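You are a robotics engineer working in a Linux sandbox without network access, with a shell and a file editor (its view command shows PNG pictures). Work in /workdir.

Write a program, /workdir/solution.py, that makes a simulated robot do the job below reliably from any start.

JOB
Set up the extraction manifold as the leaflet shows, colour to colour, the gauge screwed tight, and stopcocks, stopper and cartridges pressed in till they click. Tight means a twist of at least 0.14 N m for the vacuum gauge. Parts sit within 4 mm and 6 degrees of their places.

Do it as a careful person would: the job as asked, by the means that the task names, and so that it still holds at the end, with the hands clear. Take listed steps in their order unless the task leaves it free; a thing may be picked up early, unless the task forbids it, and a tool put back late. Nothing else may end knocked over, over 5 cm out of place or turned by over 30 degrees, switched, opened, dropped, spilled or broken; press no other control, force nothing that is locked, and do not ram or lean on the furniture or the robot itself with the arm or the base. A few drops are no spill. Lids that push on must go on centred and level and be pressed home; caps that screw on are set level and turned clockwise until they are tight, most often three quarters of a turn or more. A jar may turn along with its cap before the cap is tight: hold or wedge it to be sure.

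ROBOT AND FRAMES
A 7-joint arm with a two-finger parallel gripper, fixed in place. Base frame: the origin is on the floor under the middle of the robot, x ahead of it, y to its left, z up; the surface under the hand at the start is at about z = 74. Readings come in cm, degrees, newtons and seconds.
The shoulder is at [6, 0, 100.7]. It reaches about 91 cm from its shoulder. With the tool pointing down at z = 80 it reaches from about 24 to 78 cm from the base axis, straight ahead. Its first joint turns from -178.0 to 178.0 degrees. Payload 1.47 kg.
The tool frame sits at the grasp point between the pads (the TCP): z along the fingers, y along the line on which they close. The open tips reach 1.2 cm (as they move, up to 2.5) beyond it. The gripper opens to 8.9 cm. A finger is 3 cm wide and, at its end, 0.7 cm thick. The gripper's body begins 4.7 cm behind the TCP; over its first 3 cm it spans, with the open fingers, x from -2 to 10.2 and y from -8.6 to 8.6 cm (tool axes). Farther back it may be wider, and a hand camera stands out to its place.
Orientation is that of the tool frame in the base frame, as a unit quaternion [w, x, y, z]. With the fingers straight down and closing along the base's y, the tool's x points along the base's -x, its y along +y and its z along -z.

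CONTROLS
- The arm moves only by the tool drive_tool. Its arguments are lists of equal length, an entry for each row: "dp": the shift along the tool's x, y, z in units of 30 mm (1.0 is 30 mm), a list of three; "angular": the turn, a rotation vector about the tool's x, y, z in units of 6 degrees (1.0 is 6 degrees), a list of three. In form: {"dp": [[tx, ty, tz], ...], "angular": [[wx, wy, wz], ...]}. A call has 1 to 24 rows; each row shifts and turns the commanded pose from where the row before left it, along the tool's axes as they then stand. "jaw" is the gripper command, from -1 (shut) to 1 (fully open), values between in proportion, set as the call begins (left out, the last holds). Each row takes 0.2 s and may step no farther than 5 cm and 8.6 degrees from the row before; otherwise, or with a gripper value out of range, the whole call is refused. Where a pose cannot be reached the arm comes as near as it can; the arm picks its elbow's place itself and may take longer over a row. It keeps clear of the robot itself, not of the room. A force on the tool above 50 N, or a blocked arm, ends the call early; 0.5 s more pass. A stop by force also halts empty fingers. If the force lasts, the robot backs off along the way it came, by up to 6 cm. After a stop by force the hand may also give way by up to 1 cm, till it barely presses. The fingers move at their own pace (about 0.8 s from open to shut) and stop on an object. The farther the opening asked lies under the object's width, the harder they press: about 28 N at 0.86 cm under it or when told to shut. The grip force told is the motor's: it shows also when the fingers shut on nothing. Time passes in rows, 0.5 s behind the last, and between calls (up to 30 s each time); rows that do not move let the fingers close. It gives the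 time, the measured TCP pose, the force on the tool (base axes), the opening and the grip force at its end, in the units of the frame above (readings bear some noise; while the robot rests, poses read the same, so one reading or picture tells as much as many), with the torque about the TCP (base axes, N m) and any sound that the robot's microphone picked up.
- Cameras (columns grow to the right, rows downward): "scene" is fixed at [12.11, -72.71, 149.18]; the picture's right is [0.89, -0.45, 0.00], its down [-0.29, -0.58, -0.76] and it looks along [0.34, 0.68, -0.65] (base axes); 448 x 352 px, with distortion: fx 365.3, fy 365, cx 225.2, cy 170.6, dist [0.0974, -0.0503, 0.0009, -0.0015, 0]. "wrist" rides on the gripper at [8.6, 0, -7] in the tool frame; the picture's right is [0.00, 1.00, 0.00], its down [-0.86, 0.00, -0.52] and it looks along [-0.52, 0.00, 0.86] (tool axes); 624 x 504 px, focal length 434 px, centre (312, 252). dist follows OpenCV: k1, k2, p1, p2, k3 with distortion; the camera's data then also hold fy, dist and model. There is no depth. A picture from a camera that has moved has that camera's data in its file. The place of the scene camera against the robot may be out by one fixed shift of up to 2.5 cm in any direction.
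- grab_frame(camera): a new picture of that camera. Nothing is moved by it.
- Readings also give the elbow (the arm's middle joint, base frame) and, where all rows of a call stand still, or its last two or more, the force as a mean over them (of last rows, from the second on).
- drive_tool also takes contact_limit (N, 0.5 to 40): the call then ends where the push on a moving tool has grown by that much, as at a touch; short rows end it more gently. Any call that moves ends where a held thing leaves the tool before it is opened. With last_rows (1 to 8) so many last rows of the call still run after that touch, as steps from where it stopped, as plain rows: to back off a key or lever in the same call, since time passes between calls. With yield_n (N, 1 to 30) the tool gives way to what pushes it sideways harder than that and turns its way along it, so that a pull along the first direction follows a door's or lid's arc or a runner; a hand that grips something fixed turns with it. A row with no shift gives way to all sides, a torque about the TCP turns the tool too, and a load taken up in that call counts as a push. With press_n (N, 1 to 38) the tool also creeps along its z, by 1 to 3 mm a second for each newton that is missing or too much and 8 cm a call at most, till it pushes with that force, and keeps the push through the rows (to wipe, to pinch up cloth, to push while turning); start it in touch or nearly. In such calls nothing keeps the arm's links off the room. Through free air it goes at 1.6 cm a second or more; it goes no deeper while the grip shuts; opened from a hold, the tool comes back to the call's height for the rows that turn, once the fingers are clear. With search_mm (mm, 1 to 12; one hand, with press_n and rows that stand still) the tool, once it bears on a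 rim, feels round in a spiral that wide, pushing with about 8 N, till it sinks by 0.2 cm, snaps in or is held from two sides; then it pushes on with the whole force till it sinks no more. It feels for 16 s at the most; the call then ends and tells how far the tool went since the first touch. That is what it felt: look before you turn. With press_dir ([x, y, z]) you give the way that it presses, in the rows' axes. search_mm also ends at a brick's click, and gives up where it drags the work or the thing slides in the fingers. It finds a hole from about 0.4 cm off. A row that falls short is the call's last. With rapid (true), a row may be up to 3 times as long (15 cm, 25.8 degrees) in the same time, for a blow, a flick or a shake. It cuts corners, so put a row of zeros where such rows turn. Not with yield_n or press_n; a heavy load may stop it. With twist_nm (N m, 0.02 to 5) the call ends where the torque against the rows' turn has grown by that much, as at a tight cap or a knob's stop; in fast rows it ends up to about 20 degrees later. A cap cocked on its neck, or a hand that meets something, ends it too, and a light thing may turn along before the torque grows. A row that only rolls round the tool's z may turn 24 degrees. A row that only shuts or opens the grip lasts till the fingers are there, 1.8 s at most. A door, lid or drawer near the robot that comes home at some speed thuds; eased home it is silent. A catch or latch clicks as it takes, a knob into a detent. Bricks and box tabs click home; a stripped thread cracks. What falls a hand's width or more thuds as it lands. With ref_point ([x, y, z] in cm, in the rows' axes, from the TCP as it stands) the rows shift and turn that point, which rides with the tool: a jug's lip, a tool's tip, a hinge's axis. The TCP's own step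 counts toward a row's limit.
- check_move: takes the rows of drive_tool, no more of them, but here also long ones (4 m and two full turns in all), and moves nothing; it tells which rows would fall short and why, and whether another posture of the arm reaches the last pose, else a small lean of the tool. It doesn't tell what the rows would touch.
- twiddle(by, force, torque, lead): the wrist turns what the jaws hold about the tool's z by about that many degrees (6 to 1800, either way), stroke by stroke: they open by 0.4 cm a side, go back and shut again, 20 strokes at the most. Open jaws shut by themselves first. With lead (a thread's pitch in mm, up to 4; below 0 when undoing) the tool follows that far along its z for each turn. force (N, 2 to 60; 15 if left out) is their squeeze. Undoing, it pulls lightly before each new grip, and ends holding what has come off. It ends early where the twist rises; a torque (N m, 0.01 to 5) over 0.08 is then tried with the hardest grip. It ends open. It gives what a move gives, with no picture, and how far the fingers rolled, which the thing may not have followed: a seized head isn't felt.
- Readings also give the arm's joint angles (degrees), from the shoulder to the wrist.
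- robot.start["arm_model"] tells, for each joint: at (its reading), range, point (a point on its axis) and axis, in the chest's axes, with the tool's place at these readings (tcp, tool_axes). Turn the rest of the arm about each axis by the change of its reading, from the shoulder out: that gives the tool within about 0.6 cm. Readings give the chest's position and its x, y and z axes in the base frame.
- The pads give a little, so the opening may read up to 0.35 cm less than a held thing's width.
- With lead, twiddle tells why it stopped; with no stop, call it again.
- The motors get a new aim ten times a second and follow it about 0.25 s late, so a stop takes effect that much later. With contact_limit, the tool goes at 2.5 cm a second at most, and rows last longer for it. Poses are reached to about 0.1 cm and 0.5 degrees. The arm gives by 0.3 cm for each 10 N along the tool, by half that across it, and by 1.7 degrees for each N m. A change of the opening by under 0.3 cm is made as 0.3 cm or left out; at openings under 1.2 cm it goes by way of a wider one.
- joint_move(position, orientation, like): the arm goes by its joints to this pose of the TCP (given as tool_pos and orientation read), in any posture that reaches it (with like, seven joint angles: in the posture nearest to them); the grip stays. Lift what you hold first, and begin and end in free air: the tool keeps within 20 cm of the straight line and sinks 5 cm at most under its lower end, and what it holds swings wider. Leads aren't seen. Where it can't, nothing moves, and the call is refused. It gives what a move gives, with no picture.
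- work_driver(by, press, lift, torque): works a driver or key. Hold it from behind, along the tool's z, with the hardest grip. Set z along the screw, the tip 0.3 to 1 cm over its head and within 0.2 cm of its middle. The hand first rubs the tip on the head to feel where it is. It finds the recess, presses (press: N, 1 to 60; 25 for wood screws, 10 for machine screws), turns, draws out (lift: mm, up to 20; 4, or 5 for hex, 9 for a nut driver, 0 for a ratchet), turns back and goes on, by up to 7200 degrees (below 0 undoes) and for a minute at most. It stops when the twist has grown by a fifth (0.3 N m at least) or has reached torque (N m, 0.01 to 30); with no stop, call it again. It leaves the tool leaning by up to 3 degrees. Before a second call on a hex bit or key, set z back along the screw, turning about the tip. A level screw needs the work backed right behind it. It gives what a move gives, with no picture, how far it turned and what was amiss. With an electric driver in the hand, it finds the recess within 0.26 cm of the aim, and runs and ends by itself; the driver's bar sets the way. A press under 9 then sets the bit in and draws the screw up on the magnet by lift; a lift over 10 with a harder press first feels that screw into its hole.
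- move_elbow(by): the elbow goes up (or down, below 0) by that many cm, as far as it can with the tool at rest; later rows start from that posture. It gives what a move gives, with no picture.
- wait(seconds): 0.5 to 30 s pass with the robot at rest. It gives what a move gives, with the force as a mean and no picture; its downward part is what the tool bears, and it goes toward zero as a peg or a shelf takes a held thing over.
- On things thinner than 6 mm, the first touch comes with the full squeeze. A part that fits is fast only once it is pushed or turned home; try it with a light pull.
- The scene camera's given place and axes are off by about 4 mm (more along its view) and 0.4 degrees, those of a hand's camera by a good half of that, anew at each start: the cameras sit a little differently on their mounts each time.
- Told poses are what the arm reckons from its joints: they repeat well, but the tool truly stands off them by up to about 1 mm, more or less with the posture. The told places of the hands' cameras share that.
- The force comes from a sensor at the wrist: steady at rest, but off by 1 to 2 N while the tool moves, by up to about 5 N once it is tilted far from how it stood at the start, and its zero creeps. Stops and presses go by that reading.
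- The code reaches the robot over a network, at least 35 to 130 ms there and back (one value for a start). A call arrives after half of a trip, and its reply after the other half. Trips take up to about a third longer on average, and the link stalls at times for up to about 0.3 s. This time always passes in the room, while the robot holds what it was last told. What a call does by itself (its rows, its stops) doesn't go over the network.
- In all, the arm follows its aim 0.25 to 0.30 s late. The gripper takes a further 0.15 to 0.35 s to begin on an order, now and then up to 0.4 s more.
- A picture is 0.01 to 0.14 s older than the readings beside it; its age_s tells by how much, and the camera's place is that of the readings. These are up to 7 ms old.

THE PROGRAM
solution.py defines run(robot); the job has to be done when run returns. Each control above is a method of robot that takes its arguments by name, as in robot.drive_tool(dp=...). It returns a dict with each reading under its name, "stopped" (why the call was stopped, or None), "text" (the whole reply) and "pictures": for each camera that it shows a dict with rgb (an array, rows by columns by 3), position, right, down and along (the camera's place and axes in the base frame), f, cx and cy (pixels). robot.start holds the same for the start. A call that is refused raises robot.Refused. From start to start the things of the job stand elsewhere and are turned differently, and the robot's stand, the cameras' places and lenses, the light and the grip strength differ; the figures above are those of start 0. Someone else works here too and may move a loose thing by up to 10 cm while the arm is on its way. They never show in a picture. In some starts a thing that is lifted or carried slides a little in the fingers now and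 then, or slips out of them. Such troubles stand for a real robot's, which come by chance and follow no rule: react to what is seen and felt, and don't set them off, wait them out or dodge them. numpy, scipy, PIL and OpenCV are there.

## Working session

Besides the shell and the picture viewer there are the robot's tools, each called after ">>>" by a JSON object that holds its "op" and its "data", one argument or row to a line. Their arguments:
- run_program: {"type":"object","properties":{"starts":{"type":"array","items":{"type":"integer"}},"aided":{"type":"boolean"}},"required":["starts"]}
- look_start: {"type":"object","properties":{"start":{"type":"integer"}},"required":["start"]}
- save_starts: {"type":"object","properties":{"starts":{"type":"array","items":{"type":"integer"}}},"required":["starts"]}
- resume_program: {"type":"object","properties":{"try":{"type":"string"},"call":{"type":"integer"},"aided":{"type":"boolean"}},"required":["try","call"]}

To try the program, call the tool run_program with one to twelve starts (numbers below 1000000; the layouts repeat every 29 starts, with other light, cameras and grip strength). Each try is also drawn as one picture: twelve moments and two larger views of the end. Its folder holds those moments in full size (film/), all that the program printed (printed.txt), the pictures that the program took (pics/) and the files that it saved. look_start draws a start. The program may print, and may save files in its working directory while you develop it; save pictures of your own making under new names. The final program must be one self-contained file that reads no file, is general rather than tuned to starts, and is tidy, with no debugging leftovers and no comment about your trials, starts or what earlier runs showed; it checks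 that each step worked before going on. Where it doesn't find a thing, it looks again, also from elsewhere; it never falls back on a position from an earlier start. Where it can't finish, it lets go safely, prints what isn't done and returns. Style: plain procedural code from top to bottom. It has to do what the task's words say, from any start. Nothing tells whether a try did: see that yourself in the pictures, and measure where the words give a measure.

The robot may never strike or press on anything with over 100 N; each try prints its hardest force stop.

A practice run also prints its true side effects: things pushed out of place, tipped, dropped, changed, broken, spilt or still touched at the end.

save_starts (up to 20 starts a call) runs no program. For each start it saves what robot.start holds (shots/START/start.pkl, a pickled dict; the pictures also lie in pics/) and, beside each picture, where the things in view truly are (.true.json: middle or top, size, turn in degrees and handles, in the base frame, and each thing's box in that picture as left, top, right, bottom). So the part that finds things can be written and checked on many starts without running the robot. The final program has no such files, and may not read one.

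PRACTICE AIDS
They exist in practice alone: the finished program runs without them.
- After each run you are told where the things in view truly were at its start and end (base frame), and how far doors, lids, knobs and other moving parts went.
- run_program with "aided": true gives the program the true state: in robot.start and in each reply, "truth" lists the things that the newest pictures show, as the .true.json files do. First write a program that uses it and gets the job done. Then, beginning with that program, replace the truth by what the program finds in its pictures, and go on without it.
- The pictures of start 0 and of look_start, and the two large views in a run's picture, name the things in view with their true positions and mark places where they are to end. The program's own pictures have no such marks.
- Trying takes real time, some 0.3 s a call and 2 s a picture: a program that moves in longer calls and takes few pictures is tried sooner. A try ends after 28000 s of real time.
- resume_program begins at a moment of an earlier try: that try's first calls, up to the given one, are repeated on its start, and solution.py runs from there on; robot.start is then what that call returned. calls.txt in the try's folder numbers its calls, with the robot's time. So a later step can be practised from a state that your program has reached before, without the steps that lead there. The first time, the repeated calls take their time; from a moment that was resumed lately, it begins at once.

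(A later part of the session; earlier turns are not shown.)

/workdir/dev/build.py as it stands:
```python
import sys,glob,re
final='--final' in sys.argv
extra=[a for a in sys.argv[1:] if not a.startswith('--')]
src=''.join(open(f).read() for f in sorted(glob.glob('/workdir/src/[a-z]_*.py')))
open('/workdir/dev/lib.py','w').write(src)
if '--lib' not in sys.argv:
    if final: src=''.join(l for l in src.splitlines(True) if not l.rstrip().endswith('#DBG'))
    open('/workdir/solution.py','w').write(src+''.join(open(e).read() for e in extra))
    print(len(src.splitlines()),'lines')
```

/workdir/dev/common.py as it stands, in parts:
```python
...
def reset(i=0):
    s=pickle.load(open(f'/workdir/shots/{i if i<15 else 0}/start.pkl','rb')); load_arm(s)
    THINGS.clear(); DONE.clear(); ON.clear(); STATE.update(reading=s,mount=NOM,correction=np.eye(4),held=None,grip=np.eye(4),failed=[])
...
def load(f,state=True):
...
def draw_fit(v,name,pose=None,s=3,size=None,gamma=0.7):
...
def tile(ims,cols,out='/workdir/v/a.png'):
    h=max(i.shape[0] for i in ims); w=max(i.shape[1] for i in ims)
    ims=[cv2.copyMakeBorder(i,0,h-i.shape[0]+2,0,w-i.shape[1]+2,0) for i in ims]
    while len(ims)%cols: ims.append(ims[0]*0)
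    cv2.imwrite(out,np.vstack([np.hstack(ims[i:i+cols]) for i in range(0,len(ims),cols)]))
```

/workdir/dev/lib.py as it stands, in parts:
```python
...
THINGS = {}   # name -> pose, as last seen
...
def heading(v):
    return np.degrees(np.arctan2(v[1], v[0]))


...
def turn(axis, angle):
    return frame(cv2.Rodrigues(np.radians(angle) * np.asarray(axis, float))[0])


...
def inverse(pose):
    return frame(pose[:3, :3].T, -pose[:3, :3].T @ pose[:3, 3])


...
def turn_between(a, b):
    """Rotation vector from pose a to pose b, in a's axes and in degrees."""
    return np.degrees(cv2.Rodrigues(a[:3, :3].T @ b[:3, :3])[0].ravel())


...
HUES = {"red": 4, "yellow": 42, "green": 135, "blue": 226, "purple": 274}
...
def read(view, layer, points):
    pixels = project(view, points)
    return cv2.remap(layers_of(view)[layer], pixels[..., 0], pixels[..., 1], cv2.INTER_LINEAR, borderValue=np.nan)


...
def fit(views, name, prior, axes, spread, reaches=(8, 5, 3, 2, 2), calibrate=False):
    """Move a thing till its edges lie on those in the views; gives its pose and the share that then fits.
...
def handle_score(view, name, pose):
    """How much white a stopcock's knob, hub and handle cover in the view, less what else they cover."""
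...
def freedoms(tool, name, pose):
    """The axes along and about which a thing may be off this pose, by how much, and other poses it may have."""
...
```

```bash
cd /workdir; cat src/g_handling.py
```

```text
# ---------------------------------------------------------------- taking and putting

HOPS = [(0, 0), (1, 0), (-1, 0), (0, 1), (0, -1), (2, 0), (-2, 0), (1, 1), (-1, -1), (1, -1), (-1, 1), (3, 0), (-3, 0)]
CLICKING = ("stopper", "stopcock", "cartridge")
THREAD = 0.45    # how far the gauge sinks as it is screwed in


def rise(height):
    if not glide(shift(Z * height) @ tool_pose(), 0.6, contact_limit=12):
        raise RuntimeError("the hand met something as it rose")


def lower(goal, mouth=0.0):
    """Go straight down to a little under a pose till something is felt, slowly at the mouth and at the end."""
    height, poses = (tool_pose() - goal)[2, 3], []
    while height > -0.35:
        height -= 0.06 if height < 0.7 or abs(height - mouth) < 0.55 else 0.3
        poses.append(shift(Z * height) @ goal)
    return not follow(poses, contact_limit=3)


def press(force, rows=6):
    """Push straight down with this force, giving way to the sides."""
    order("drive_tool", dp=STILL * rows, angular=STILL * rows, press_n=force, yield_n=2,
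          press_dir=(-tool_pose()[2, :3]).tolist())
    note(f"press {force} F{STATE['reading']['ft_force']} at {THINGS[STATE['held']][:3, 3].round(2) if STATE['held'] else 0}")  #DBG


def grasp(name, hold):
    """Come in over a thing, look once more and close the jaws on it."""
    set_jaws(hold["opening"])
    before = site(THINGS[name])
    travel(shift(hold["away"]) @ before @ hold["tool"])
    if not measure([look()], name):
        locate(name)
        set_jaws(hold["opening"])
    if apart(before, THINGS[name]) > 1 or np.linalg.norm(turn_between(before, site(THINGS[name]))) > 20:
        raise RuntimeError(f"the {name} was not where it had been")
    goal = site(THINGS[name]) @ hold["tool"]
    STATE["failed"].append(goal)
    travel(shift(hold["away"]) @ goal)
    glide(shift(0.1 * hold["away"]) @ goal, 0.5, contact_limit=4)
    if hold["fitting"] and lying(THINGS[name]) and name != "gauge" and lower(goal):
        error = Z * np.clip((tool_pose() - goal)[2, 3] + 0.18, -0.2, 0.2)
        note(f"touch {(tool_pose() - goal)[2, 3] + 0.18:.2f}")  #DBG
        THINGS[name], goal = shift(error) @ THINGS[name], shift(error) @ goal
    settle(goal)
    if apart(tool_pose(), goal) > 0.35:
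        raise RuntimeError(f"the fingers met something beside the {name}")
    gap = order("drive_tool", dp=STILL, angular=STILL, jaw=-1)["finger_gap"]
    note(f"gap {gap} for {hold['width']}")  #DBG
    if gap < 0.5 or hold["fitting"] and not -0.5 < gap - hold["width"] < 0.3:
        set_jaws(hold["opening"])
        raise RuntimeError(f"the fingers did not get a true hold on the {name}")
    error = inverse(tool_pose()) @ goal    # the jaws centre and square the thing; the rest of the error stays
    grip = shift(error[:3, 3] * (1, 0, 1)) @ turn(Y, turn_between(np.eye(4), error)[1]) @ inverse(goal) @ THINGS[name]
    STATE.update(held=name, grip=grip, width=max(gap, hold["width"] - 0.2), rest=THINGS[name], source=ON.pop(name, None))


def let_go(base):
    name, STATE["held"] = STATE["held"], None
    if base:
        ON[name] = base
    set_jaws(STATE["width"] + LOOSE)
    rise(5)


def line_up(name, base, seat):
    """Bring the held part over its seat, and measure both with the hand turned as it will be."""
    def hover():
        return shift(Z * (depth_in(name, base) + 1.5)) @ THINGS[base] @ seat @ inverse(STATE["grip"])

    if base == "tank":
        dial = THINGS["gauge"]
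        if not measure([look_at("gauge", dial[:3, 3], 24)], "gauge") or apart(dial, THINGS["gauge"]) > 0.4:
            raise RuntimeError("the tank was not where it had been")
        travel(hover())
        measure([look()], name)
        return travel(hover())
    for _ in range(2):
        mouth = apply(THINGS[base] @ seat, Z * (depth_in(name, base) - PARTS[kind_of(name)][2]))
        views, boxes = [], surroundings()
        lookouts = [viewpoint(mouth, distance, frame(hover()[:3, :3]), 20) for distance in (16, 19, 22, 26, 30)]
        for pose in [pose for pose in lookouts if room_at(boxes, pose) > 1.5][:1] + [hover()]:
            travel(pose)
            views.append(look())
        measure(views[-1:], name)
        if (kind_of(name), base) == ("stopcock", "lid"):
            scores = [handle_score(views[-1], name, THINGS[name] @ turn(Z, spin)) for spin in (0, 180)]
            note(f"handle {np.round(scores)}")  #DBG
            if scores[1] > scores[0] + 60:
                raise RuntimeError(f"the handle of the {name} is not on the side where it was seen")
        if all(measure(views, one) for one in ["lid"] * (kind_of(base) == "stopcock") + [base]):
            return None
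        locate("lid" if kind_of(base) == "stopcock" else base)
    raise RuntimeError(f"the {base} could not be measured")


def sink(name, target):
    """Press the held part lightly for as long as it sinks; gives its height over the target."""
    before, height = np.inf, (THINGS[name] - target)[2, 3]
    while 0.15 < height < before - 0.1:
        press(7, min(24, 5 + int(3 * height)))
        before, height = height, (THINGS[name] - target)[2, 3]
    return height


def is_caught():
    """Whether the held part's pin is in a hole: there it meets a wall on every side."""
    here, walls = tool_pose(), 0
    for angle in (0, 120, 240):
        walls += not glide(shift(0.5 * way(angle)) @ here, 0.06, contact_limit=3)
        glide(here, 0.1)
    note(f"walls {walls}")  #DBG
    return walls == 3


def press_till_click(name, forces):
    for force in forces:
        if not STATE["clicked"]:
            press(force)
    press(2, 4)
    if STATE["clicked"]:
        DONE.add(name)
    return STATE["clicked"]


def insert(name, base, seat):
    """Lower the held part into its seat; where it meets the rim, feel round for the hole and try to each side."""
    kind, thread, STATE["clicked"] = kind_of(name), THREAD * (base == "brass"), False
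    depth, target = depth_in(name, base) - thread, shift(Z * thread) @ THINGS[base] @ seat
    end, inside = -Z * (PARTS[kind][2] if kind in PARTS else 0), min(0.4, depth / 2)
    for hop in HOPS[:5] if kind in CLICKING else HOPS:
        goal, tip = target @ inverse(STATE["grip"]), apply(STATE["grip"], end)
        goal = shift(apply(turn(Z, heading(goal[:3, 0])), (*hop, 0)) * (0.4 if kind in CLICKING else 0.25)) @ goal
        settle(shift(Z * (depth + 0.35)) @ goal, tip)
        lower(goal, depth)
        note(f"hop {hop} h{(THINGS[name] - target)[2, 3]:.2f} off {(apply(tool_pose(), tip) - apply(goal, tip))[:2].round(2)}")  #DBG
        height = sink(name, target)
        if height > inside and kind in CLICKING:
            order("drive_tool", dp=STILL * 4, angular=STILL * 4, press_n=9, search_mm=2.5,
                  press_dir=(-tool_pose()[2, :3]).tolist())
            note(f"search h{(THINGS[name] - target)[2, 3]:.2f} off {(apply(tool_pose(), tip) - apply(goal, tip))[:2].round(2)}")  #DBG
            height = sink(name, target)
        if height < inside and (kind not in CLICKING or base in HOLES or press_till_click(name, (12, 18, 24))
                                or is_caught()):
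            return
        rise(max(depth + 0.6 - (THINGS[name] - target)[2, 3], 0.5))
        measure([look()], name)
    raise RuntimeError(f"the {name} would not go into the {base}")


def push_home(name):
    """Press on the top of a part that stands loose in its socket with the shut fingertips, till it clicks."""
    boxes = surroundings(name)
    goal = min((shift(THINGS[name][:3, 3]) @ hand(angle) @ shift(-Z * fingertip(0)) for angle in range(0, 360, 15)),
               key=lambda pose: effort(boxes, pose, 0, 4 * Z))
    travel(shift(3 * Z) @ goal)
    set_jaws(0)
    settle(shift(0.6 * Z) @ goal)
    STATE["clicked"] = False
    lower(goal)
    clicked = press_till_click(name, (15, 22, 29, 36))
    rise(4)
    if not clicked:
        raise RuntimeError(f"the {name} did not click")


def screw_tight():
    """Turn the gauge till the twist is well over what is asked. If it binds at once, it is askew: undo it."""
    STATE["held"], ON["gauge"], rolled, tight = None, "brass", 0, False
    for _ in range(4):
        if not tight:
            reply = order("twiddle", by=1080, force=15, torque=0.2, lead=1)
            rolled, tight = rolled + reply["fingers rolled"], "rose to the torque" in str(reply["stopped"])
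            note(f"twiddle {rolled} {reply['stopped']}")  #DBG
    if tight and rolled < 200 and not STATE["turned"]:
        order("twiddle", by=-rolled - 120, force=25, lead=-1)
        set_jaws(STATE["width"] + LOOSE)
    elif tight:
        DONE.add("gauge")
    STATE["turned"] = True
    rise(5)


def put(name, base, seat):
    """Set the held thing into a seat of this base, or down on the table; let go, and see how it stands."""
    if base is None:
        goal = seat @ inverse(STATE["grip"])
        travel(shift(2.5 * Z) @ goal)
        lower(goal)
    else:
        line_up(name, base, seat)
        insert(name, base, seat)
    if base == "brass":
        screw_tight()
    else:
        let_go(base)
    THINGS[name] = THINGS[base] @ seat if base else seat
    if not measure([look()], name) and name not in DONE:
        locate(name)
    if base: note(f"seated {name} {(inverse(THINGS[base] @ seat) @ THINGS[name])[:3, 3].round(2)} {turn_between(THINGS[base] @ seat, THINGS[name]).round(1)}")  #DBG
    if kind_of(name) in CLICKING and name not in DONE and is_home(name):
        push_home(name)


def carry(name, hold, base, seat):
    """Take a thing and put it in a seat. Unless all of that works, the hold stays on the list of failed ones."""
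    grasp(name, hold)
    rise(depth_in(name, STATE["source"]) + 0.8)
    put(name, base, seat)
    STATE["failed"].pop()


def put_back(name):
    """Set the held thing down where it is safe: in the stand that it came from, or on the table."""
    base = STATE["source"]
    if base:
        cost, seat = best_seat(name, STATE["grip"], STATE["width"], base)
    else:
        same = dict(tool=inverse(site(STATE["rest"])) @ STATE["rest"] @ inverse(STATE["grip"]), width=STATE["width"])
        cost, seat = best_spot(name, STATE["grip"], STATE["width"], STATE["rest"], same)
    try:
        if cost < np.inf:
            put(name, base, seat)
    finally:
        if STATE["held"]:
            put(name, None, STATE["rest"])


def pull_lid_near():
    """Pinch an end port of the lid, whose grip is out of reach, and slide it toward the robot."""
    pose, boxes, load = THINGS["lid"], surroundings("lid"), load_points("lid")
    hold = rank(boxes, pose, [holding((x, 0, 4.15), hand(angle, pitch), 1.3, pitch / 15, False) for x in (-8.5, 8.5)
                              for angle in range(0, 360, 15) for pitch in (24, 36, 48, 60)], 0)[0]
    for length, aside in itertools.product((12, 8, 4), (0, 25, -25, 50, -50)):
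        slide = -length * way(bearing(pose[:3, 3])[0] + aside)
        if hold["cost"] < np.inf and all(
                distances(boxes, apply(shift(slide * share) @ pose, load)).min() > 1.5
                and clearance(boxes, shift(slide * share) @ pose @ hold["tool"], 2.5) > 0.5 for share in (0.3, 0.6, 1)):
            grasp("lid", hold)
            glide(shift(slide + 0.1 * Z) @ tool_pose(), 0.5, contact_limit=10)
            return let_go(None)
    raise RuntimeError("the lid is out of reach")


def make_room(name):
    """Set aside a part that lies in the way of the hand."""
    for other in neighbours(name):
        locate(other)
        move = plan(other, aside=True)
        if move:
            return carry(other, *move)
    raise RuntimeError(f"there is no way to take the {name}")
```

```bash
cd /workdir; cat src/h_steps.py
```

```text
# ---------------------------------------------------------------- the job

STEPS = ["gauge", "rack", *[f"{colour} tube" for colour in HUES], "lid", "stopper",
         *[f"{colour} {kind}" for kind in ("stopcock", "cartridge") for colour in HUES]]


def advance(name):
    """Take a part one move nearer its place: home, to a stand on the way, or to a handier place on the table."""
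    if is_home(name) and kind_of(name) in ("stopper", "cartridge"):
        push_home(name)
    elif not is_home(name) or kind_of(name) in ("gauge", "stopcock"):
        move = plan(name)
        if move:
            carry(name, *move)
        elif name == "lid" and bearing(THINGS[name][:3, 3])[1] > 70:
            pull_lid_near()
        else:
            make_room(name)
        return move is not None and move[1] != home_of(name)
    return False


def install(name):
    """Move a part till it is home. After any trouble, look at it afresh."""
    kind, troubles, seen = kind_of(name), 0, False
    for _ in range(20):
        try:
            if STATE["held"]:
                put_back(STATE["held"])
            if not seen and home_of(name) in ("tank", "brass"):
                locate("tank")
            if kind == "tube" and name not in THINGS:
                read_tubes()
            if not seen:
                locate(name)
            seen = advance(name)
            if kind in ("rack", "tube", "lid") and is_home(name):
                DONE.add(name)
        except (RuntimeError, ValueError) as trouble:
            print(f"At the {name}: {trouble}.")
            note(f"TROUBLE {name}: {trouble}")  #DBG
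            troubles, seen = troubles + 1 + 3 * ("to be found" in str(trouble)), False
        if name in DONE:
            return
        if troubles > 7:
            break
    raise RuntimeError(f"the {name} could not be put in its place")


def stand_clear():
    """Set down what is still held and take the hand away from the work."""
    try:
        if STATE["held"]:
            put_back(STATE["held"])
        overview(bearing(THINGS["tank"][:3, 3])[0] if "tank" in THINGS else 0, False)
    except (RuntimeError, ValueError) as trouble:
        print(f"While standing clear: {trouble}.")


def run(robot):
    STATE.update(robot=robot, reading=robot.start, held=None, clicked=False, turned=False, failed=[],
                 correction=np.eye(4))
    STATE["mount"] = inverse(tool_pose()) @ told_camera(robot.start["pictures"]["wrist"])
    load_arm(robot.start)
    try:
        take_stock()
        note("survey done")  #DBG
        calibrate()
        for name in STEPS:
            note(f"=== {name}")  #DBG
            install(name)
    except (RuntimeError, ValueError) as trouble:
        print(f"Stopped: {trouble}.")
    stand_clear()
    undone = [name for name in STEPS if name not in DONE]
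    print("Not done: " + ", ".join(undone) if undone else "The manifold is set up.")
```

```bash
cd /workdir; ls; ls dev; ls runs 2>/dev/null | tail; cat dev/common.py; cat dev/t_spin.py; cat dev/lg.py; cat dev/resume.py; cat dev/t_show.py
```

```text
dev
pics
runs
shots
solution.py
src
start0
v
base0.py
build.py
cal1.py
common.py
d0.npy
dry.py
ed.py
exp0.py
geo.py
held.py
kin0.py
lg.py
lib.py
m1.py
m2.py
m3.py
mont.py
old.py
resume.py
sv.py
t_brass.py
t_cal.py
t_cand.py
t_cr.py
t_cr2.py
t_crop.py
t_dry.py
t_find.py
t_held.py
t_map.py
t_meas.py
t_off.py
t_pics.py
t_plan.py
t_re.py
t_rim.py
t_rim2.py
t_see.py
t_show.py
t_side.py
t_size.py
t_spin.py
t_two.py
t_upto.py
t_way.py
truth.py
021_start2
021_start3
021_start4
021_start5
021_start6
021_start7
021_start8
021_start9
022_start1
023_start1
import sys,pickle,glob,time,os,subprocess
subprocess.run([sys.executable,'/workdir/dev/build.py','--lib'])
sys.path.insert(0,'/workdir/dev')
from lib import *
import lib
NOM=frame(np.array([[0, 1, 0], [-0.8554, 0, -0.518], [-0.518, 0, 0.8554]]).T, (8.6, 0, -7.02))
def reset(i=0):
    s=pickle.load(open(f'/workdir/shots/{i if i<15 else 0}/start.pkl','rb')); load_arm(s)
    THINGS.clear(); DONE.clear(); ON.clear(); STATE.update(reading=s,mount=NOM,correction=np.eye(4),held=None,grip=np.eye(4),failed=[])
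import json,re
_idx={}
def load(f,state=True):
    d=pickle.load(open(f,'rb'))
    if 'pictures' in d: STATE['reading']=d['state']; v=make_view(d['pictures']['wrist'])
    else:
        STATE['reading']=d['reading']
        if 'state' in d:
            D=os.path.dirname(f)
            if D not in _idx: _idx[D]={(tuple(j['position']),j['age_s']):g for g in glob.glob(D+'/pics/*wrist.json') for j in [json.load(open(g))]}
            d['picture']['rgb']=cv2.imread(_idx[D][(tuple(np.round(d['picture']['position'],2).tolist()),d['picture']['age_s'])][:-4]+'png')[:,:,::-1]
            if state:
                STATE.update(d['state'])
                for a,b in ((THINGS,'things'),(ON,'on'),(DONE,'done')): a.clear(); a.update(d[b])
            else: STATE['mount']=d['state']['mount']
        v=make_view(d['picture'])
    v['name']=f[-24:-4]; return v
def marks(run):
    return {' '.join(l.split()[2:]):int(l.split()[0]) for l in open(f'/workdir/runs/{run}/log.txt')}
def views(run,a=0,b=9999,state=False):
    return [load(f,state) for f in sorted(glob.glob(f'/workdir/runs/{run}/v*.pkl')) if a<int(f[-8:-4])<=b]
def survey_views(run): return views(run,0,marks(run)['survey done'])
def canvas(v,s=1): return cv2.resize(np.clip(v['rgb'],0,255).astype(np.uint8)[:,:,::-1].copy(),None,fx=s,fy=s,interpolation=cv2.INTER_CUBIC)
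def draw_boxes(im,v,names,s=1):
    for n in names:
        for b in BOXES[kind_of(n)]:
            p=project(v,apply(THINGS[n],corners(b)))
            if np.abs(p).max()>3000: continue
            p=((p+.5)*s).astype(int)
            for i in range(8):
                for k in (1,2,4):
                    if not i&k: cv2.line(im,tuple(map(int,p[i])),tuple(map(int,p[i|k])),(0,255,255),1)
def draw_fit(v,name,pose=None,s=3,size=None,gamma=0.7):
    pts,n,off,sh,_=trace(v,name,edges(name),THINGS[name] if pose is None else pose,3); px=project(v,pts)
    im=(255*(canvas(v,s)/255.)**gamma).astype(np.uint8)
    for p,nn,o,w in zip(px,n,off,sh):
        q=(p+.5)*s; cv2.circle(im,(int(q[0]),int(q[1])),max(1,int(s*np.ptp(px,axis=0).max()/(size or 400)*1.2)),(0,255,0) if w>.5 and abs(o)<1 else (0,0,255),-1)
    if len(px)==0: return im[:50,:50]
    lo=np.maximum((px.min(0)-14)*s,0).astype(int); hi=((px.max(0)+14)*s).astype(int)
    im=im[lo[1]:hi[1],lo[0]:hi[0]]
    if size: k=size/max(im.shape[:2]); im=cv2.resize(im,None,fx=k,fy=k,interpolation=cv2.INTER_AREA if k<1 else cv2.INTER_CUBIC)
    return im
def tile(ims,cols,out='/workdir/v/a.png'):
    h=max(i.shape[0] for i in ims); w=max(i.shape[1] for i in ims)
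    ims=[cv2.copyMakeBorder(i,0,h-i.shape[0]+2,0,w-i.shape[1]+2,0) for i in ims]
    while len(ims)%cols: ims.append(ims[0]*0)
    cv2.imwrite(out,np.vstack([np.hstack(ims[i:i+cols]) for i in range(0,len(ims),cols)]))
from common import *
T={0:(-90,[-90,-86,-92,-90,-90]),2:(-45,[-44,-45,-45,-45,-49]),3:(-90,[-90,-51,-90,-89,-88]),4:(-90,[-90,-89,-91,-91,-90]),5:(-90,[-89]*5),6:(-45,[-49,-44,-49,-45,-45]),7:(-90,[-89,-90,-90,-90,-76]),8:(-45,[-45,-45,-45,-45,-46]),9:(-90,[-73,-88,-90,-90,-91]),10:(-90,[-104,-91,-90,-90,-90]),12:(-57,[-57,-57,-90,-57,-56])}
for s,(ly,ys) in T.items():
    D=f'/workdir/runs/021_start{s}'; L=open(D+'/log.txt').read().splitlines(); reset(s); out=[]
    for c,y in zip(HUES,ys):
        n=c+' stopcock'; i=max(i for i,l in enumerate(L) if ' handle ' in l and n in L[i-1]); l=L[i-1]
        used=float(l.split(' r[')[1].split(']')[0].split()[2])*(float(l.split(n)[1].split()[0])>.28)
        v=load(f'{D}/v{int(l.split()[0]):04d}.pkl'); P=THINGS[n]
        sp=np.arange(-60,61,2); sc=[handle_score(v,n,P@turn(Z,a)) for a in sp]
        STATE['log']=[]; q,sh=refit([v],n,P); new=turn_between(P,q)[2]
        j=[x for x in L[i:] if 'seated '+n in x][0]; v=load(f'{D}/v{int(j.split()[0]):04d}.pkl'); q,sh2=refit([v],n,THINGS[n])
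        out.append(f'{c[0]} true{used+y-ly:4.0f} sc{sp[np.argmax(sc)]:4d} fit{new:4.0f}/{sh:.2f} end{y-ly:3d}:{wrap(heading(q[:3,0])+90-heading(THINGS["lid"][:3,0])):3.0f}')
    print(s,' | '.join(out))
"""compact log: lg.py run start [from-call to-call | step name]"""
import sys,re
run,st=sys.argv[1:3]
L=open(f'/workdir/runs/{int(run):03d}_start{st}/log.txt').read().splitlines()
a=sys.argv[3:]
if len(a)==2 and a[0].isdigit(): L=[l for l in L if int(a[0])<=int(l.split()[0])<=int(a[1])]
elif a:
    out=[];on=False
    for l in L:
        if '===' in l: on=any(x in l for x in a)
        if on: out.append(l)
    L=out
for l in L:
    if 'the force on the tool changed' in l: continue
    l=re.sub(r' t\d+ ',' ',l,count=1); l=l.replace('measure','m').replace('stopcock','sc').replace('cartridge','ct')
    l=re.sub(r'\[ *','[',l); l=re.sub(r' *\]',']',l); l=re.sub(r' +',' ',l); l=re.sub(r'(?<![\d])0\.(?=\d)','.',l); l=re.sub(r'-?0\.(?=[ \]])','0',l)
    print(l[:150])
"""resume.py run start call body.py : builds solution.py = src + state of that moment + body (defines body())"""
import sys,pickle,base64,subprocess,glob,os
run,st,call,body=sys.argv[1:5]
f=[g for g in sorted(glob.glob(f'/workdir/runs/{int(run):03d}_start{st}/v*.pkl')) if int(g[-8:-4])<=int(call)][-1]
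d=pickle.load(open(f,'rb'))
sys.path.insert(0,'/workdir/dev')
from common import *
reset(int(st))
def plain(x):
    if isinstance(x,np.ndarray): return ('arr',x.tolist())
    if isinstance(x,dict): return {k:plain(v) for k,v in x.items()}
    if isinstance(x,list): return [plain(v) for v in x]
    if isinstance(x,np.generic): return x.item()
    return x
blob=repr(plain(dict(things=d['things'],on=d['on'],done=list(d['done']),state=d['state'],arm=dict(ARM))))
open('/tmp/tail.py','w').write(f'''
def unplain(x):
    if isinstance(x,tuple) and x and x[0]=='arr': return np.array(x[1])
    if isinstance(x,dict): return {{k:unplain(v) for k,v in x.items()}}
    if isinstance(x,list): return [unplain(v) for v in x]
    return x
def run(robot):
    d=unplain({blob})
    THINGS.update(d['things']); ON.update(d['on']); DONE.update(d['done']); STATE.update(d['state']); ARM.update(d['arm'])
    STATE.update(robot=robot,reading=robot.start)
    order("wait",seconds=0.5)
    body()
'''+open(body).read())
subprocess.run([sys.executable,'/workdir/dev/build.py','/tmp/tail.py'])
print(f)
"""t_show.py size run:start:call:name ...  refit and draw"""
from common import *
ims=[]; size=int(sys.argv[1])
for a in sys.argv[2:]:
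    run,st,call,n=a.split(':'); n=n.replace('_sc',' stopcock').replace('_ct',' cartridge').replace('_',' ').replace('sc stand','stopcock stand')
    reset(int(st)); v=load(f'/workdir/runs/{int(run):03d}_start{st}/v{int(call):04d}.pkl'); STATE['log']=[]
    p,s=refit([v],n,THINGS[n]); print(a,re.sub(' +',' ',' | '.join(x.split(' ',2)[2] for x in STATE['log'])))
    ims.append(draw_fit(v,n,p,4,size,.6))
tile(ims,max(1,1000//size))
```

```bash
cd /workdir/dev; python t_spin.py; python lg.py 21 3 "yellow stopcock"; python lg.py 21 12 "green stopcock"
```

```text
0 r true   0 sc  -2 fit   0/0.60 end  0:  1 | y true   0 sc  -2 fit  -4/0.40 end  4:  5 | g true  25 sc  30 fit  27/0.37 end -2: -1 | b true  -0 sc   0 fit  -0/0.46 end  0: -0 | p true   2 sc  -4 fit   2/0.45 end  0: -0
2 r true   1 sc   0 fit  -0/0.56 end  1:  1 | y true  -1 sc  -4 fit  -1/0.57 end  0: -1 | g true   0 sc  -2 fit  -0/0.51 end  0:  0 | b true   0 sc  -4 fit   1/0.57 end  0:  0 | p true  -3 sc  -4 fit   1/0.44 end -4: -3
3 r true   1 sc  -2 fit   1/0.57 end  0:  1 | y true  25 sc  32 fit -14/0.34 end 39:-10 | g true   0 sc   0 fit   0/0.55 end  0:  1 | b true   0 sc  -2 fit  -1/0.51 end  1:  0 | p true   1 sc  -2 fit  -1/0.46 end  2:  2
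4 r true   1 sc  -2 fit   1/0.58 end  0:  0 | y true   0 sc  -2 fit  -1/0.59 end  1:  1 | g true  -0 sc   0 fit   1/0.46 end -1:  1 | b true   0 sc   0 fit   2/0.51 end -1: -0 | p true   0 sc   0 fit   0/0.44 end  0: -1
5 r true   1 sc   0 fit  -0/0.62 end  1:  1 | y true   1 sc   0 fit  -0/0.58 end  1: -0 | g true   2 sc   0 fit   1/0.52 end  1: -1 | b true  -0 sc   0 fit  -1/0.59 end  1:  1 | p true  -1 sc  -2 fit  -2/0.53 end  1:  0
6 r true  -5 sc  -8 fit  -1/0.54 end -4: -4 | y true   0 sc  -2 fit  -1/0.59 end  1:  1 | g true  -4 sc   4 fit  -0/0.49 end -4: -3 | b true   0 sc  -4 fit   0/0.61 end  0:  0 | p true   1 sc  -2 fit   1/0.52 end  0:  0
7 r true  -0 sc   0 fit  -1/0.55 end  1:  2 | y true   0 sc   0 fit   0/0.60 end  0:  0 | g true   1 sc   2 fit   1/0.51 end  0:  0 | b true   0 sc   4 fit   0/0.56 end  0:  0 | p true  26 sc  30 fit  12/0.33 end 14: 13
8 r true  -0 sc  -4 fit  -0/0.58 end  0:  1 | y true   0 sc   2 fit   0/0.60 end  0: -0 | g true  -0 sc   2 fit  -0/0.54 end  0:  1 | b true   0 sc   2 fit   0/0.63 end  0:  0 | p true  -1 sc   2 fit   3/0.25 end -1: -0
9 r true  25 sc  30 fit   8/0.45 end 17: 17 | y true   1 sc   4 fit  -1/0.52 end  2:  2 | g true   1 sc   0 fit   1/0.44 end  0: -0 | b true  -0 sc  -4 fit  -0/0.52 end  0: -0 | p true  -0 sc   0 fit   0/0.51 end -1: -1
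10 r true -26 sc -28 fit -12/0.46 end-14:-11 | y true   1 sc   2 fit   2/0.60 end -1: -1 | g true  -1 sc   0 fit  -1/0.57 end  0:  1 | b true  -1 sc   0 fit  -1/0.53 end  0: -0 | p true  -1 sc   0 fit  -1/0.54 end  0: -0
12 r true  -0 sc  -2 fit  -0/0.60 end  0:  1 | y true  -0 sc   0 fit  -1/0.57 end  0:  1 | g true -30 sc -38 fit   3/0.32 end-33:-32 | b true   0 sc   2 fit   0/0.61 end  0: -0 | p true   0 sc  -2 fit  -1/0.49 end  1:  0
483 === yellow sc
488 m yellow sc .84 d[-.21 .14 -.01] r[-166. 4. .4] at [48.3 -14.37 74.59]
488 m yellow sc .83 d[-.17 .02 -.01] r[-165.9 2.8 .3] at [48.3 -14.37 74.59]
488 plan yellow sc -> None cost 18.0 ease 1 berth .15 hold 4.4 w2.1 pitch 0 head 180 seat [50.9 30.9 74.6] -87
493 m yellow sc .77 d[.02 .03 -.01] r[-5.5 0 0] at [48.27 -14.39 74.59]
498 gap 1.84 for 2.0500000000000003
509 m yellow sc .78 d[-.06 .21 -.01] r[-5. -.1 3.2] at [51.12 30.97 74.59]
509 plan yellow sc -> sc stand cost 6.1 ease 1 berth .15 hold 1.5 w1.2 pitch 60 head 0 seat [1.6 0 4.6] -45
514 m yellow sc .80 d[.05 -.06 -.02] r[-6.1 0 0] at [51.06 30.91 74.58]
516 touch -.00
518 gap 1.19 for 1.2
528 m yellow sc .53 d[-.02 .01 -.05] r[1.5 .3 -21.] at [46.08 -30.16 80.83]
528 m sc stand 1.00 d[.01 -.01 -.01] r[-.1 0 .1] at [46.05 -28.57 73.99]
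532 hop (0, 0) h-.01 off [0 .02]
536 m yellow sc .79 d[.02 -.02 .02] r[0 0 9.1] at [46.07 -30.18 78.59]
536 seated yellow sc [0 .02 .01] [-.1 .1 9.1]
536 plan yellow sc -> lid cost 3.5 ease 1 berth .15 hold .8 w1.2 pitch 0 head 180 seat [-5.5 0 8.] -90
540 m yellow sc .79 d[.05 .01 .01] r[0 0 -3.9] at [46.12 -30.17 78.58]
543 gap 1.24 for 1.2
553 m yellow sc .34 d[-.01 .02 .03] r[-.3 0 -13.7] at [52.04 12.89 94.36]
553 handle [-273. -422.]
553 m lid .74 d[-.01 0 .08] r[.1 .1 0] at [51.94 7.43 84.05]
555 hop (0, 0) h.04 off [-.04 -.03]
556 press 12 F[-1.1, -.3, 10.5] at [52.13 12.93 92.05]
557 drive_tool: None heard snap F[-3.0, -.7, 17.6] at [52.02, 12.94, 93.73]
557 press 18 F[-3.0, -.7, 17.6] at [52.11 12.94 91.97]
558 press 2 F[3.5, 1.2, 1.3] at [51.97 12.91 91.96]
562 m yellow sc .51 d[0 0 -.01] r[0 0 -10.5] at [52.01 12.91 92.03]
562 seated yellow sc [0 0 -.03] [.1 .1 -10.5]
582 === green sc
587 m green sc .91 d[.22 -.51 -.01] r[-165.9 -15.9 .3] at [39.2 50.4 74.59]
587 m green sc .91 d[.28 .21 -.01] r[-165.3 3.2 -.6] at [39.2 50.39 74.59]
587 plan green sc -> None cost 16.4 ease 1 berth .15 hold 2.9 w2.0 pitch -20 head -0 seat [19.2 61.5 74.6] 16
593 m green sc .78 d[.02 .01 .01] r[2.2 0 -.2] at [39.21 50.41 74.61]
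598 gap 1.99 for 2.05
600 way explored 1
601 joint_move: the held thing left the tool; the commanded pose is now the heard thud F[.3, -.2, .3] at [35.22, 57.39, 97.41]
601 TROUBLE green sc: the green sc slipped out of the fingers
607 m green sc .00 d[3.2 .15 0] r[3.6 136.9 113.8] at [35.78 58.3 74.6]
607 searching green sc None
615 m green sc .88 d[-.01 .12 -.01] r[-164.8 3. 0] at [54.13 54.58 74.59]
615 m green sc .88 d[-.02 .09 -.01] r[-164.8 3.1 0] at [54.13 54.58 74.59]
615 plan green sc -> None cost 19.9 ease 0 berth .15 hold 7.7 w3.8 pitch -10 head 90 seat [25.2 62.6 74.6] -19
621 m green sc .80 d[.01 -.05 -.03] r[-1. 0 .5] at [54.17 54.61 74.57]
626 gap 3.8 for 3.8
628 refused a move was refused: it found no way there; nothing moved
629 drive_tool: stopped in row 7: the held thing left the tool; the commande heard None F[.1, -.2, .5] at [49.59, 57.26, 86.66]
629 TROUBLE green sc: the green sc slipped out of the fingers
633 m green sc .84 d[.15 .08 -.01] r[-1.644e+02 2.200e+00 -1.000e-01] at [48.32 57.67 74.59]
633 m green sc .14 d[.06 -.82 0] r[73.4 10 15.9] at [51.8 56.15 74.6]
633 plan green sc -> None cost 16.9 ease 1 berth .15 hold 4.0 w2.1 pitch 0 head 180 seat [22.2 62.5 74.6] -16
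639 m green sc .77 d[.02 .04 -.03] r[-4. 0 .2] at [48.32 57.71 74.57]
644 gap 1.81 for 2.0500000000000003
654 m green sc .80 d[.1 .33 -.03] r[-2. 0 2.4] at [22.36 62.81 74.57]
654 plan green sc -> sc stand cost 6.1 ease 1 berth .15 hold 1.5 w1.2 pitch 60 head 0 seat [4.8 0 4.6] -45
659 m green sc .87 d[-.01 -.03 -.02] r[-3.7 0 0] at [22.35 62.78 74.58]
661 touch -.03
665 gap 1.15 for 1.2
675 m green sc .55 d[-.04 .01 .05] r[-.3 .8 -12.9] at [59.57 12.54 80.81]
675 m sc stand .97 d[.02 0 0] r[.1 0 0] at [56.15 15.97 74.]
679 hop (0, 0) h.04 off [.05 -.04]
683 m green sc .82 d[.04 0 0] r[0 0 4.9] at [59.6 12.57 78.58]
683 seated green sc [0 .04 .01] [0 -.1 4.9]
683 plan green sc -> lid cost 3.3 ease 1 berth .15 hold .7 w1.2 pitch 0 head 180 seat [-2.5 0 8.] -90
687 m green sc .81 d[.03 0 .01] r[0 0 -4.] at [59.63 12.58 78.59]
690 gap 1.24 for 1.2
700 m green sc .32 d[.03 0 0] r[.4 -.3 2.7] at [33.17 47.15 94.28]
700 handle [-174. -327.]
700 m lid .86 d[-.01 0 .12] r[-.1 .2 0] at [34.92 45.41 83.97]
704 hop (0, 0) h.07 off [-.04 .01]
705 press 12 F[-.5, -1.6, 11.4] at [33.22 47.31 92.02]
706 drive_tool: None heard snap F[-1.4, -3.1, 18.3] at [33.28, 47.35, 93.7]
706 press 18 F[-1.4, -3.1, 18.3] at [33.25 47.34 91.89]
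707 press 2 F[.8, 1.7, 3.1] at [33.16 47.18 91.91]
711 m green sc .64 d[-.05 -.01 -.03] r[0 0 -31.5] at [33.13 47.19 91.94]
711 seated green sc [.04 -.03 -.03] [0 .2 -31.5]
```

```bash
cd /workdir/dev; cat > t_spin2.py <<'E'
from common import *
T={0:(-90,[-90,-86,-92,-90,-90]),2:(-45,[-44,-45,-45,-45,-49]),3:(-90,[-90,-51,-90,-89,-88]),4:(-90,[-90,-89,-91,-91,-90]),5:(-90,[-89]*5),6:(-45,[-49,-44,-49,-45,-45]),7:(-90,[-89,-90,-90,-90,-76]),8:(-45,[-45,-45,-45,-45,-46]),9:(-90,[-73,-88,-90,-90,-91]),10:(-90,[-104,-91,-90,-90,-90]),12:(-57,[-57,-57,-90,-57,-56])}
ims=[]
for s,(ly,ys) in T.items():
    D=f'/workdir/runs/021_start{s}'; L=open(D+'/log.txt').read().splitlines(); reset(s); out=[]
    for c,y in zip(HUES,ys):
        n=c+' stopcock'; i=max(i for i,l in enumerate(L) if ' handle ' in l and n in L[i-1]); l=L[i-1]
        used=float(l.split(' r[')[1].split(']')[0].split()[2])*(float(l.split(n)[1].split()[0])>.28)
        v=load(f'{D}/v{int(l.split()[0]):04d}.pkl'); P=THINGS[n]
        sp=np.arange(-180,180,6); sc=np.array([handle_score(v,n,P@turn(Z,a)) for a in sp])
        near=np.abs(sp)<=8; far=np.abs(sp)>60
        true=used+y-ly
        axes,spread,_=freedoms(v['tool'],n,P)
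        q,sh=fit([v],n,P@turn(Z,sp[sc.argmax()]),axes,spread,(4,3,2,2))
        hd=heading((inverse(v['tool'])@P)[:3,0])
        j=[x for x in L[i:] if 'seated '+n in x][0]
        if abs(true)>3 or s==0 and c=='red': ims.append(draw_fit(v,n,P@turn(Z,true),4,240,.6))
        v=load(f'{D}/v{int(j.split()[0]):04d}.pkl'); P2=THINGS[n]
        sc2=np.array([handle_score(v,n,P2@turn(Z,a)) for a in sp]); axes,spread,_=freedoms(v['tool'],n,P2)
        q2,sh2=fit([v],n,P2@turn(Z,sp[sc2.argmax()]),axes,spread,(4,3,2,2))
        print(s,f'{c[0]} hd{hd:5.0f} true{true:4.0f} arg{sp[sc.argmax()]:4d} gain{sc.max()-sc[near].max():4.0f} far{sc[far].max()-sc.max():5.0f} fit{turn_between(P,q)[2]:4.0f}/{sh:.2f} | end{y-ly:3d} arg{sp[sc2.argmax()]:4d} fit{turn_between(P2,q2)[2]:4.0f}/{sh2:.2f}')
tile(ims,4)
E
python t_spin2.py
```

```text
0 r hd  180 true   0 arg   0 gain   0 far -178 fit   0/0.60 | end  0 arg   0 fit   1/0.67
0 y hd   90 true   0 arg-180 gain   0 far    0 fit 176/0.38 | end  4 arg-108 fit-113/0.50
0 g hd  180 true  25 arg  30 gain 260 far  -27 fit  27/0.37 | end -2 arg  -6 fit  -1/0.61
0 b hd  180 true  -0 arg   0 gain   0 far -173 fit  -0/0.46 | end  0 arg   0 fit  -0/0.70
0 p hd  180 true   2 arg  -6 gain   0 far -158 fit   2/0.45 | end  0 arg   6 fit  -0/0.70
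2 r hd -180 true   1 arg   0 gain   0 far -164 fit   1/0.55 | end  1 arg   0 fit   1/0.75
2 y hd  180 true  -1 arg  -6 gain   0 far -156 fit  -2/0.58 | end  0 arg   0 fit  -1/0.72
2 g hd  180 true   0 arg   0 gain   0 far -158 fit  -0/0.51 | end  0 arg   0 fit   0/0.67
2 b hd  180 true   0 arg  -6 gain   0 far -157 fit  -0/0.56 | end  0 arg   0 fit   0/0.78
2 p hd   90 true  -3 arg  -6 gain   0 far    0 fit   1/0.43 | end -4 arg  -6 fit  -4/0.64
3 r hd  180 true   1 arg   0 gain   0 far -150 fit   1/0.57 | end  0 arg   0 fit   1/0.69
3 y hd  180 true  25 arg-138 gain 223 far    0 fit-137/0.43 | end 39 arg -66 fit -71/0.46
3 g hd  180 true   0 arg   0 gain   0 far -157 fit   0/0.54 | end  0 arg -60 fit -49/0.43
3 b hd  180 true   0 arg   0 gain   0 far -158 fit  -1/0.50 | end  1 arg   0 fit   1/0.67
3 p hd  180 true   1 arg   0 gain   0 far -148 fit  -1/0.46 | end  2 arg   0 fit   2/0.69
4 r hd -180 true   1 arg   0 gain   0 far -149 fit   1/0.58 | end  0 arg   0 fit   0/0.73
4 y hd  180 true   0 arg  -6 gain   0 far -142 fit  -1/0.59 | end  1 arg   0 fit   1/0.68
4 g hd -180 true  -0 arg   0 gain   0 far -146 fit   1/0.46 | end -1 arg   0 fit  -0/0.65
4 b hd -180 true   0 arg   0 gain   0 far -157 fit   2/0.50 | end -1 arg   0 fit  -0/0.70
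4 p hd  180 true   0 arg   0 gain   0 far -148 fit   0/0.39 | end  0 arg   0 fit  -0/0.68
5 r hd  180 true   1 arg   0 gain   0 far -153 fit  -0/0.62 | end  1 arg   0 fit   1/0.73
5 y hd  180 true   1 arg   0 gain   0 far -160 fit  -0/0.57 | end  1 arg -78 fit -81/0.41
5 g hd  180 true   2 arg   0 gain   0 far -128 fit   1/0.52 | end  1 arg   0 fit   0/0.67
5 b hd  180 true  -0 arg   0 gain   0 far -158 fit  -1/0.58 | end  1 arg   0 fit   1/0.71
5 p hd  180 true  -1 arg   0 gain   0 far -154 fit  -2/0.53 | end  1 arg   0 fit   0/0.67
6 r hd -165 true  -5 arg  -6 gain   0 far  -80 fit  -1/0.54 | end -4 arg   0 fit  -4/0.67
6 y hd  180 true   0 arg   0 gain   0 far -141 fit  -1/0.59 | end  1 arg -78 fit -83/0.45
6 g hd  105 true  -4 arg-174 gain   0 far    0 fit 179/0.44 | end -4 arg -30 fit -27/0.53
6 b hd  180 true   0 arg  -6 gain   0 far -139 fit   0/0.61 | end  0 arg   0 fit   0/0.72
6 p hd  180 true   1 arg   0 gain   0 far -152 fit   1/0.51 | end  0 arg   6 fit   0/0.64
7 r hd  180 true  -0 arg   0 gain   0 far -145 fit  -1/0.54 | end  1 arg   0 fit   2/0.76
7 y hd  180 true   0 arg   0 gain   0 far -150 fit   0/0.60 | end  0 arg   0 fit  -0/0.69
7 g hd -180 true   1 arg   0 gain   0 far -148 fit   1/0.51 | end  0 arg  -6 fit   0/0.69
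7 b hd  180 true   0 arg   6 gain   0 far -141 fit   1/0.55 | end  0 arg   0 fit   0/0.78
7 p hd  180 true  26 arg-144 gain 297 far    0 fit-140/0.32 | end 14 arg  12 fit  14/0.63
8 r hd  180 true  -0 arg   0 gain   0 far -149 fit  -0/0.58 | end  0 arg   0 fit   1/0.74
8 y hd  180 true   0 arg   0 gain   0 far -166 fit   0/0.60 | end  0 arg -78 fit -88/0.39
8 g hd  180 true  -0 arg   0 gain   0 far -166 fit  -0/0.54 | end  0 arg   0 fit   1/0.72
8 b hd  180 true   0 arg   0 gain   0 far -146 fit   0/0.63 | end  0 arg   0 fit   0/0.77
8 p hd   90 true  -1 arg-180 gain   0 far    0 fit 174/0.18 | end -1 arg-120 fit-124/0.46
9 r hd  180 true  25 arg  30 gain 217 far  -61 fit  27/0.49 | end 17 arg  12 fit  18/0.67
9 y hd  -90 true   1 arg-174 gain   0 far    0 fit-178/0.50 | end  2 arg  84 fit  64/0.55
9 g hd  180 true   1 arg   0 gain   0 far -162 fit   1/0.44 | end  0 arg   6 fit  -0/0.72
9 b hd  180 true  -0 arg   0 gain   0 far -157 fit  -0/0.52 | end  0 arg   0 fit  -0/0.76
9 p hd  180 true  -0 arg   0 gain   0 far -157 fit   0/0.47 | end -1 arg   6 fit  -1/0.73
10 r hd  180 true -26 arg -30 gain 227 far  -14 fit -27/0.48 | end-14 arg -12 fit -12/0.69
10 y hd -180 true   1 arg   0 gain   0 far -173 fit   2/0.59 | end -1 arg -78 fit -84/0.39
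10 g hd  180 true  -1 arg   0 gain   0 far -173 fit  -1/0.56 | end  0 arg   0 fit   1/0.62
10 b hd  180 true  -1 arg   0 gain   0 far -174 fit  -1/0.52 | end  0 arg   0 fit   0/0.69
10 p hd  180 true  -1 arg   0 gain   0 far -180 fit  -0/0.52 | end  0 arg   0 fit  -0/0.68
12 r hd  180 true  -0 arg   0 gain   0 far -151 fit  -0/0.60 | end  0 arg   6 fit   1/0.78
12 y hd  180 true  -0 arg   0 gain   0 far -157 fit  -1/0.57 | end  0 arg -72 fit -81/0.44
12 g hd  180 true -30 arg 138 gain 316 far    0 fit 140/0.36 | end-33 arg -60 fit -52/0.55
12 b hd  180 true   0 arg   0 gain   0 far -138 fit  -0/0.59 | end  0 arg  -6 fit  -0/0.74
12 p hd  180 true   0 arg   0 gain   0 far -124 fit  -1/0.48 | end  1 arg   0 fit   0/0.70
```

View /workdir/v/a.png

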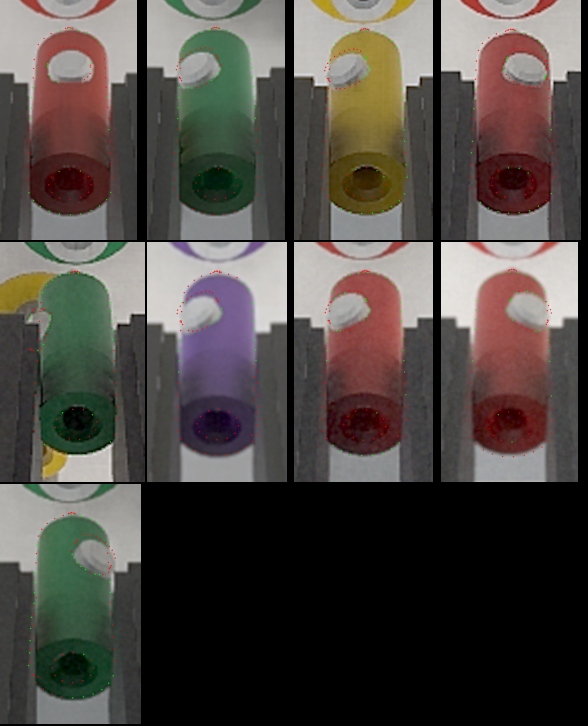

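```bash
cd /workdir/dev; for s in 0 2 3 4 5 6 7 8 9 10 12; do python - <<E
import re
L=open('/workdir/runs/021_start$s/log.txt').read().splitlines()
on=False;out=[]
for l in L:
    if '===' in l:
        if on: print($s,' '.join(out))
        on='cartridge' in l; out=[l.split()[3][0]]
    elif on:
        t=l.split(' ',2)[2]
        if t.startswith('hop'): out.append(re.sub(r' +','',t.split(' off')[0])[3:])
        elif t.startswith('search h'): out.append('S'+t.split()[1])
        elif t.startswith('press'): out.append('p'+t.split()[1]+':'+t.split()[-1].strip(']')[-4:] if t.split()[-1]!=']' else 'p'+t.split()[1]+':'+t.split()[-2][-4:])
        elif 'snap' in t: out.append('SNAP')
        elif 'TROUBLE' in t: out.append('T')
if on: print($s,' '.join(out)[:300])
E
done
```

```text
0 r (0,0)h0.62 p7:9.16 Sh0.35 p7:8.98 p12:8.93 SNAP p18:8.54 p2:8.55
0 y (0,0)h0.70 p7:9.21 Sh0.37 p7:8.93 p12:8.93 SNAP p18:8.54 p2:8.55
0 g (0,0)h0.86 p7:9.17 p7:9.17 Sh0.30 p7:8.83 SNAP p12:8.46 p2:8.46
0 b (0,0)h0.63 p7:9.12 SNAP Sh-0.29 p2:8.28
0 p (0,0)h0.66 p7:9.14 p7:9.13 Sh0.18 p7:8.78 SNAP p12:8.44 p2:8.43
2 r (0,0)h0.91 p7:9.16 p7:9.16 Sh0.36 p7:8.93 SNAP p12:8.54 p2:8.55
2 y (0,0)h0.73 p7:9.18 p7:9.09 Sh0.33 p7:98.9 SNAP p12:8.51 p2:98.5
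2 g T (0,0)h0.31 p7:8.69 SNAP p12:8.13 p2:8.13
2 b (0,0)h0.69 p7:9.19 p7:9.12 SNAP Sh-0.02 p2:8.58
2 p (0,0)h0.82 p7:9.18 p7:9.08 Sh0.31 p7:98.9 SNAP p12:98.5 p2:98.5
3 r (0,0)h0.83 p7:9.08 p7:9.05 SNAP Sh0.02 p2:98.6
3 y (0,0)h0.84 p7:9.11 p7:9.11 SNAP Sh0.08 p2:8.65
3 g (0,0)h0.71 p7:9.11 p7:9.09 Sh-0.01 SNAP p12:8.25 p2:8.24
3 b (0,0)h0.69 p7:9.06 p7:9.04 SNAP Sh-0.03 p2:8.53
3 p (0,0)h0.84 p7:9.17 p7:9.15 Sh0.27 p7:8.85 SNAP p12:98.5 p2:8.51
4 r (0,0)h0.69 p7:9.21 p7:9.21 Sh0.30 p7:8.92 SNAP p12:8.59 p2:8.58
4 y T (0,0)h0.87 p7:9.29 p7:9.27 Sh0.33 p7:8.99 p12:8.97 SNAP p18:8.58 p2:8.59
4 g (0,0)h0.81 p7:9.26 p7:9.25 Sh0.31 p7:8.93 p12:8.89 SNAP p18:8.54 p2:8.56
4 b (0,0)h0.72 p7:9.22 p7:9.21 Sh0.26 p7:8.89 p12:8.89 SNAP p18:8.51 p2:8.52
4 p (0,0)h0.82 p7:9.26 p7:9.24 Sh0.28 p7:8.96 p12:8.94 SNAP p18:8.55 p2:98.6
5 r (0,0)h0.88 p7:99.2 p7:99.2 Sh0.39 p7:8.97 SNAP p12:8.58 p2:8.58
5 y (0,0)h0.81 p7:9.22 p7:9.14 Sh0.28 p7:8.94 SNAP p12:8.55 p2:8.56
5 g (0,0)h0.88 p7:9.21 p7:9.12 SNAP Sh0.13 p2:8.72
5 b (0,0)h0.84 p7:99.2 p7:9.12 SNAP Sh0.09 p2:8.63
5 p (0,0)h0.50 p7:9.02 p7:9.02 SNAP p12:8.47 p2:8.47
6 r (0,0)h0.87 p7:99.2 p7:9.19 Sh0.36 p7:8.97 p12:8.93 SNAP p18:8.56 p2:8.58
6 y (0,0)h0.82 p7:9.19 p7:9.18 Sh0.16 p7:8.77 SNAP p12:98.4 p2:98.4
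6 g (0,0)h-0.17 p12:7.95 SNAP p18:7.54 p2:7.58
6 b T (0,0)h0.81 p7:9.18 p7:9.17 Sh0.34 p7:8.94 SNAP p12:8.57 p2:8.57
6 p (0,0)h0.79 p7:9.19 p7:9.18 Sh0.11 SNAP p12:98.4 p2:8.38
7 r (0,0)h0.94 p7:99.2 p7:9.19 Sh0.44 p7:8.97 (1,0)h0.93 p7:99.2 p7:9.19 Sh0.49 p7:9.02 (-1,0)h0.07 p12:98.6 p18:98.6 p24:8.59 p2:98.6 T T T T T T T T
8 r (0,0)h0.89 p7:9.18 p7:9.15 Sh0.40 p7:8.94 p12:8.94 SNAP p18:8.56 p2:8.55
8 y (0,0)h0.69 p7:9.17 p7:9.17 Sh0.36 p7:8.91 SNAP p12:8.54 p2:8.55
8 g (0,0)h0.71 p7:9.18 Sh0.31 p7:8.88 SNAP p12:8.51 p2:8.51
8 b (0,0)h0.73 p7:9.15 p7:9.14 SNAP Sh0.10 p2:8.66
8 p (0,0)h0.86 p7:9.19 p7:9.17 Sh0.29 p7:8.86 SNAP p12:8.51 p2:8.52
9 r T T (0,0)h0.91 p7:9.12 p7:9.12 Sh0.39 p7:8.91 SNAP p12:8.52 p2:8.53
9 y (0,0)h0.86 p7:9.16 p7:9.06 Sh0.18 p7:8.79 SNAP p12:8.43 p2:98.4
9 g (0,0)h0.05 SNAP p12:7.89 p2:7.88
9 b (0,0)h0.72 p7:99.1 p7:9.05 SNAP Sh0.13 p2:8.71
9 p (0,0)h0.78 p7:9.09 p7:9.02 Sh0.32 p7:8.89 SNAP p12:8.49 p2:8.49
10 r (0,0)h0.78 p7:9.18 p7:9.17 Sh0.08 SNAP p12:8.42 p2:8.42
10 y (0,0)h0.62 p7:9.16 Sh0.29 p7:8.94 p12:8.91 SNAP p18:8.53 p2:8.55
10 g (0,0)h0.17 p7:8.68 p12:8.45 SNAP p18:8.06 p2:8.06
10 b (0,0)h0.88 p7:9.24 p7:9.24 Sh0.43 p7:8.95 (1,0)h0.94 p7:9.46 Sh0.84 p7:9.37 (-1,0)h0.68 p7:9.14 Sh0.34 p7:8.88 p12:8.87 SNAP p18:8.54 p2:8.52
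10 p (0,0)h0.66 p7:9.19 p7:9.18 Sh0.15 p12:8.77 SNAP p18:8.43 p2:8.44
12 r (0,0)h0.65 p7:9.15 Sh0.20 p7:8.64 SNAP p12:8.51 p2:8.51
12 y (0,0)h0.76 p7:9.37 Sh0.28 p7:8.89 p12:8.88 SNAP p18:8.49 p2:98.5
12 g (0,0)h-0.25 p12:8.11 SNAP p18:7.68 p2:7.69
12 b (0,0)h0.85 p7:99.2 p7:99.2 Sh0.27 p7:8.86 SNAP p12:8.48 p2:8.48
12 p (0,0)h0.62 p7:9.18 Sh0.29 p7:8.96 p12:8.95 SNAP p18:8.54 p2:8.54
```

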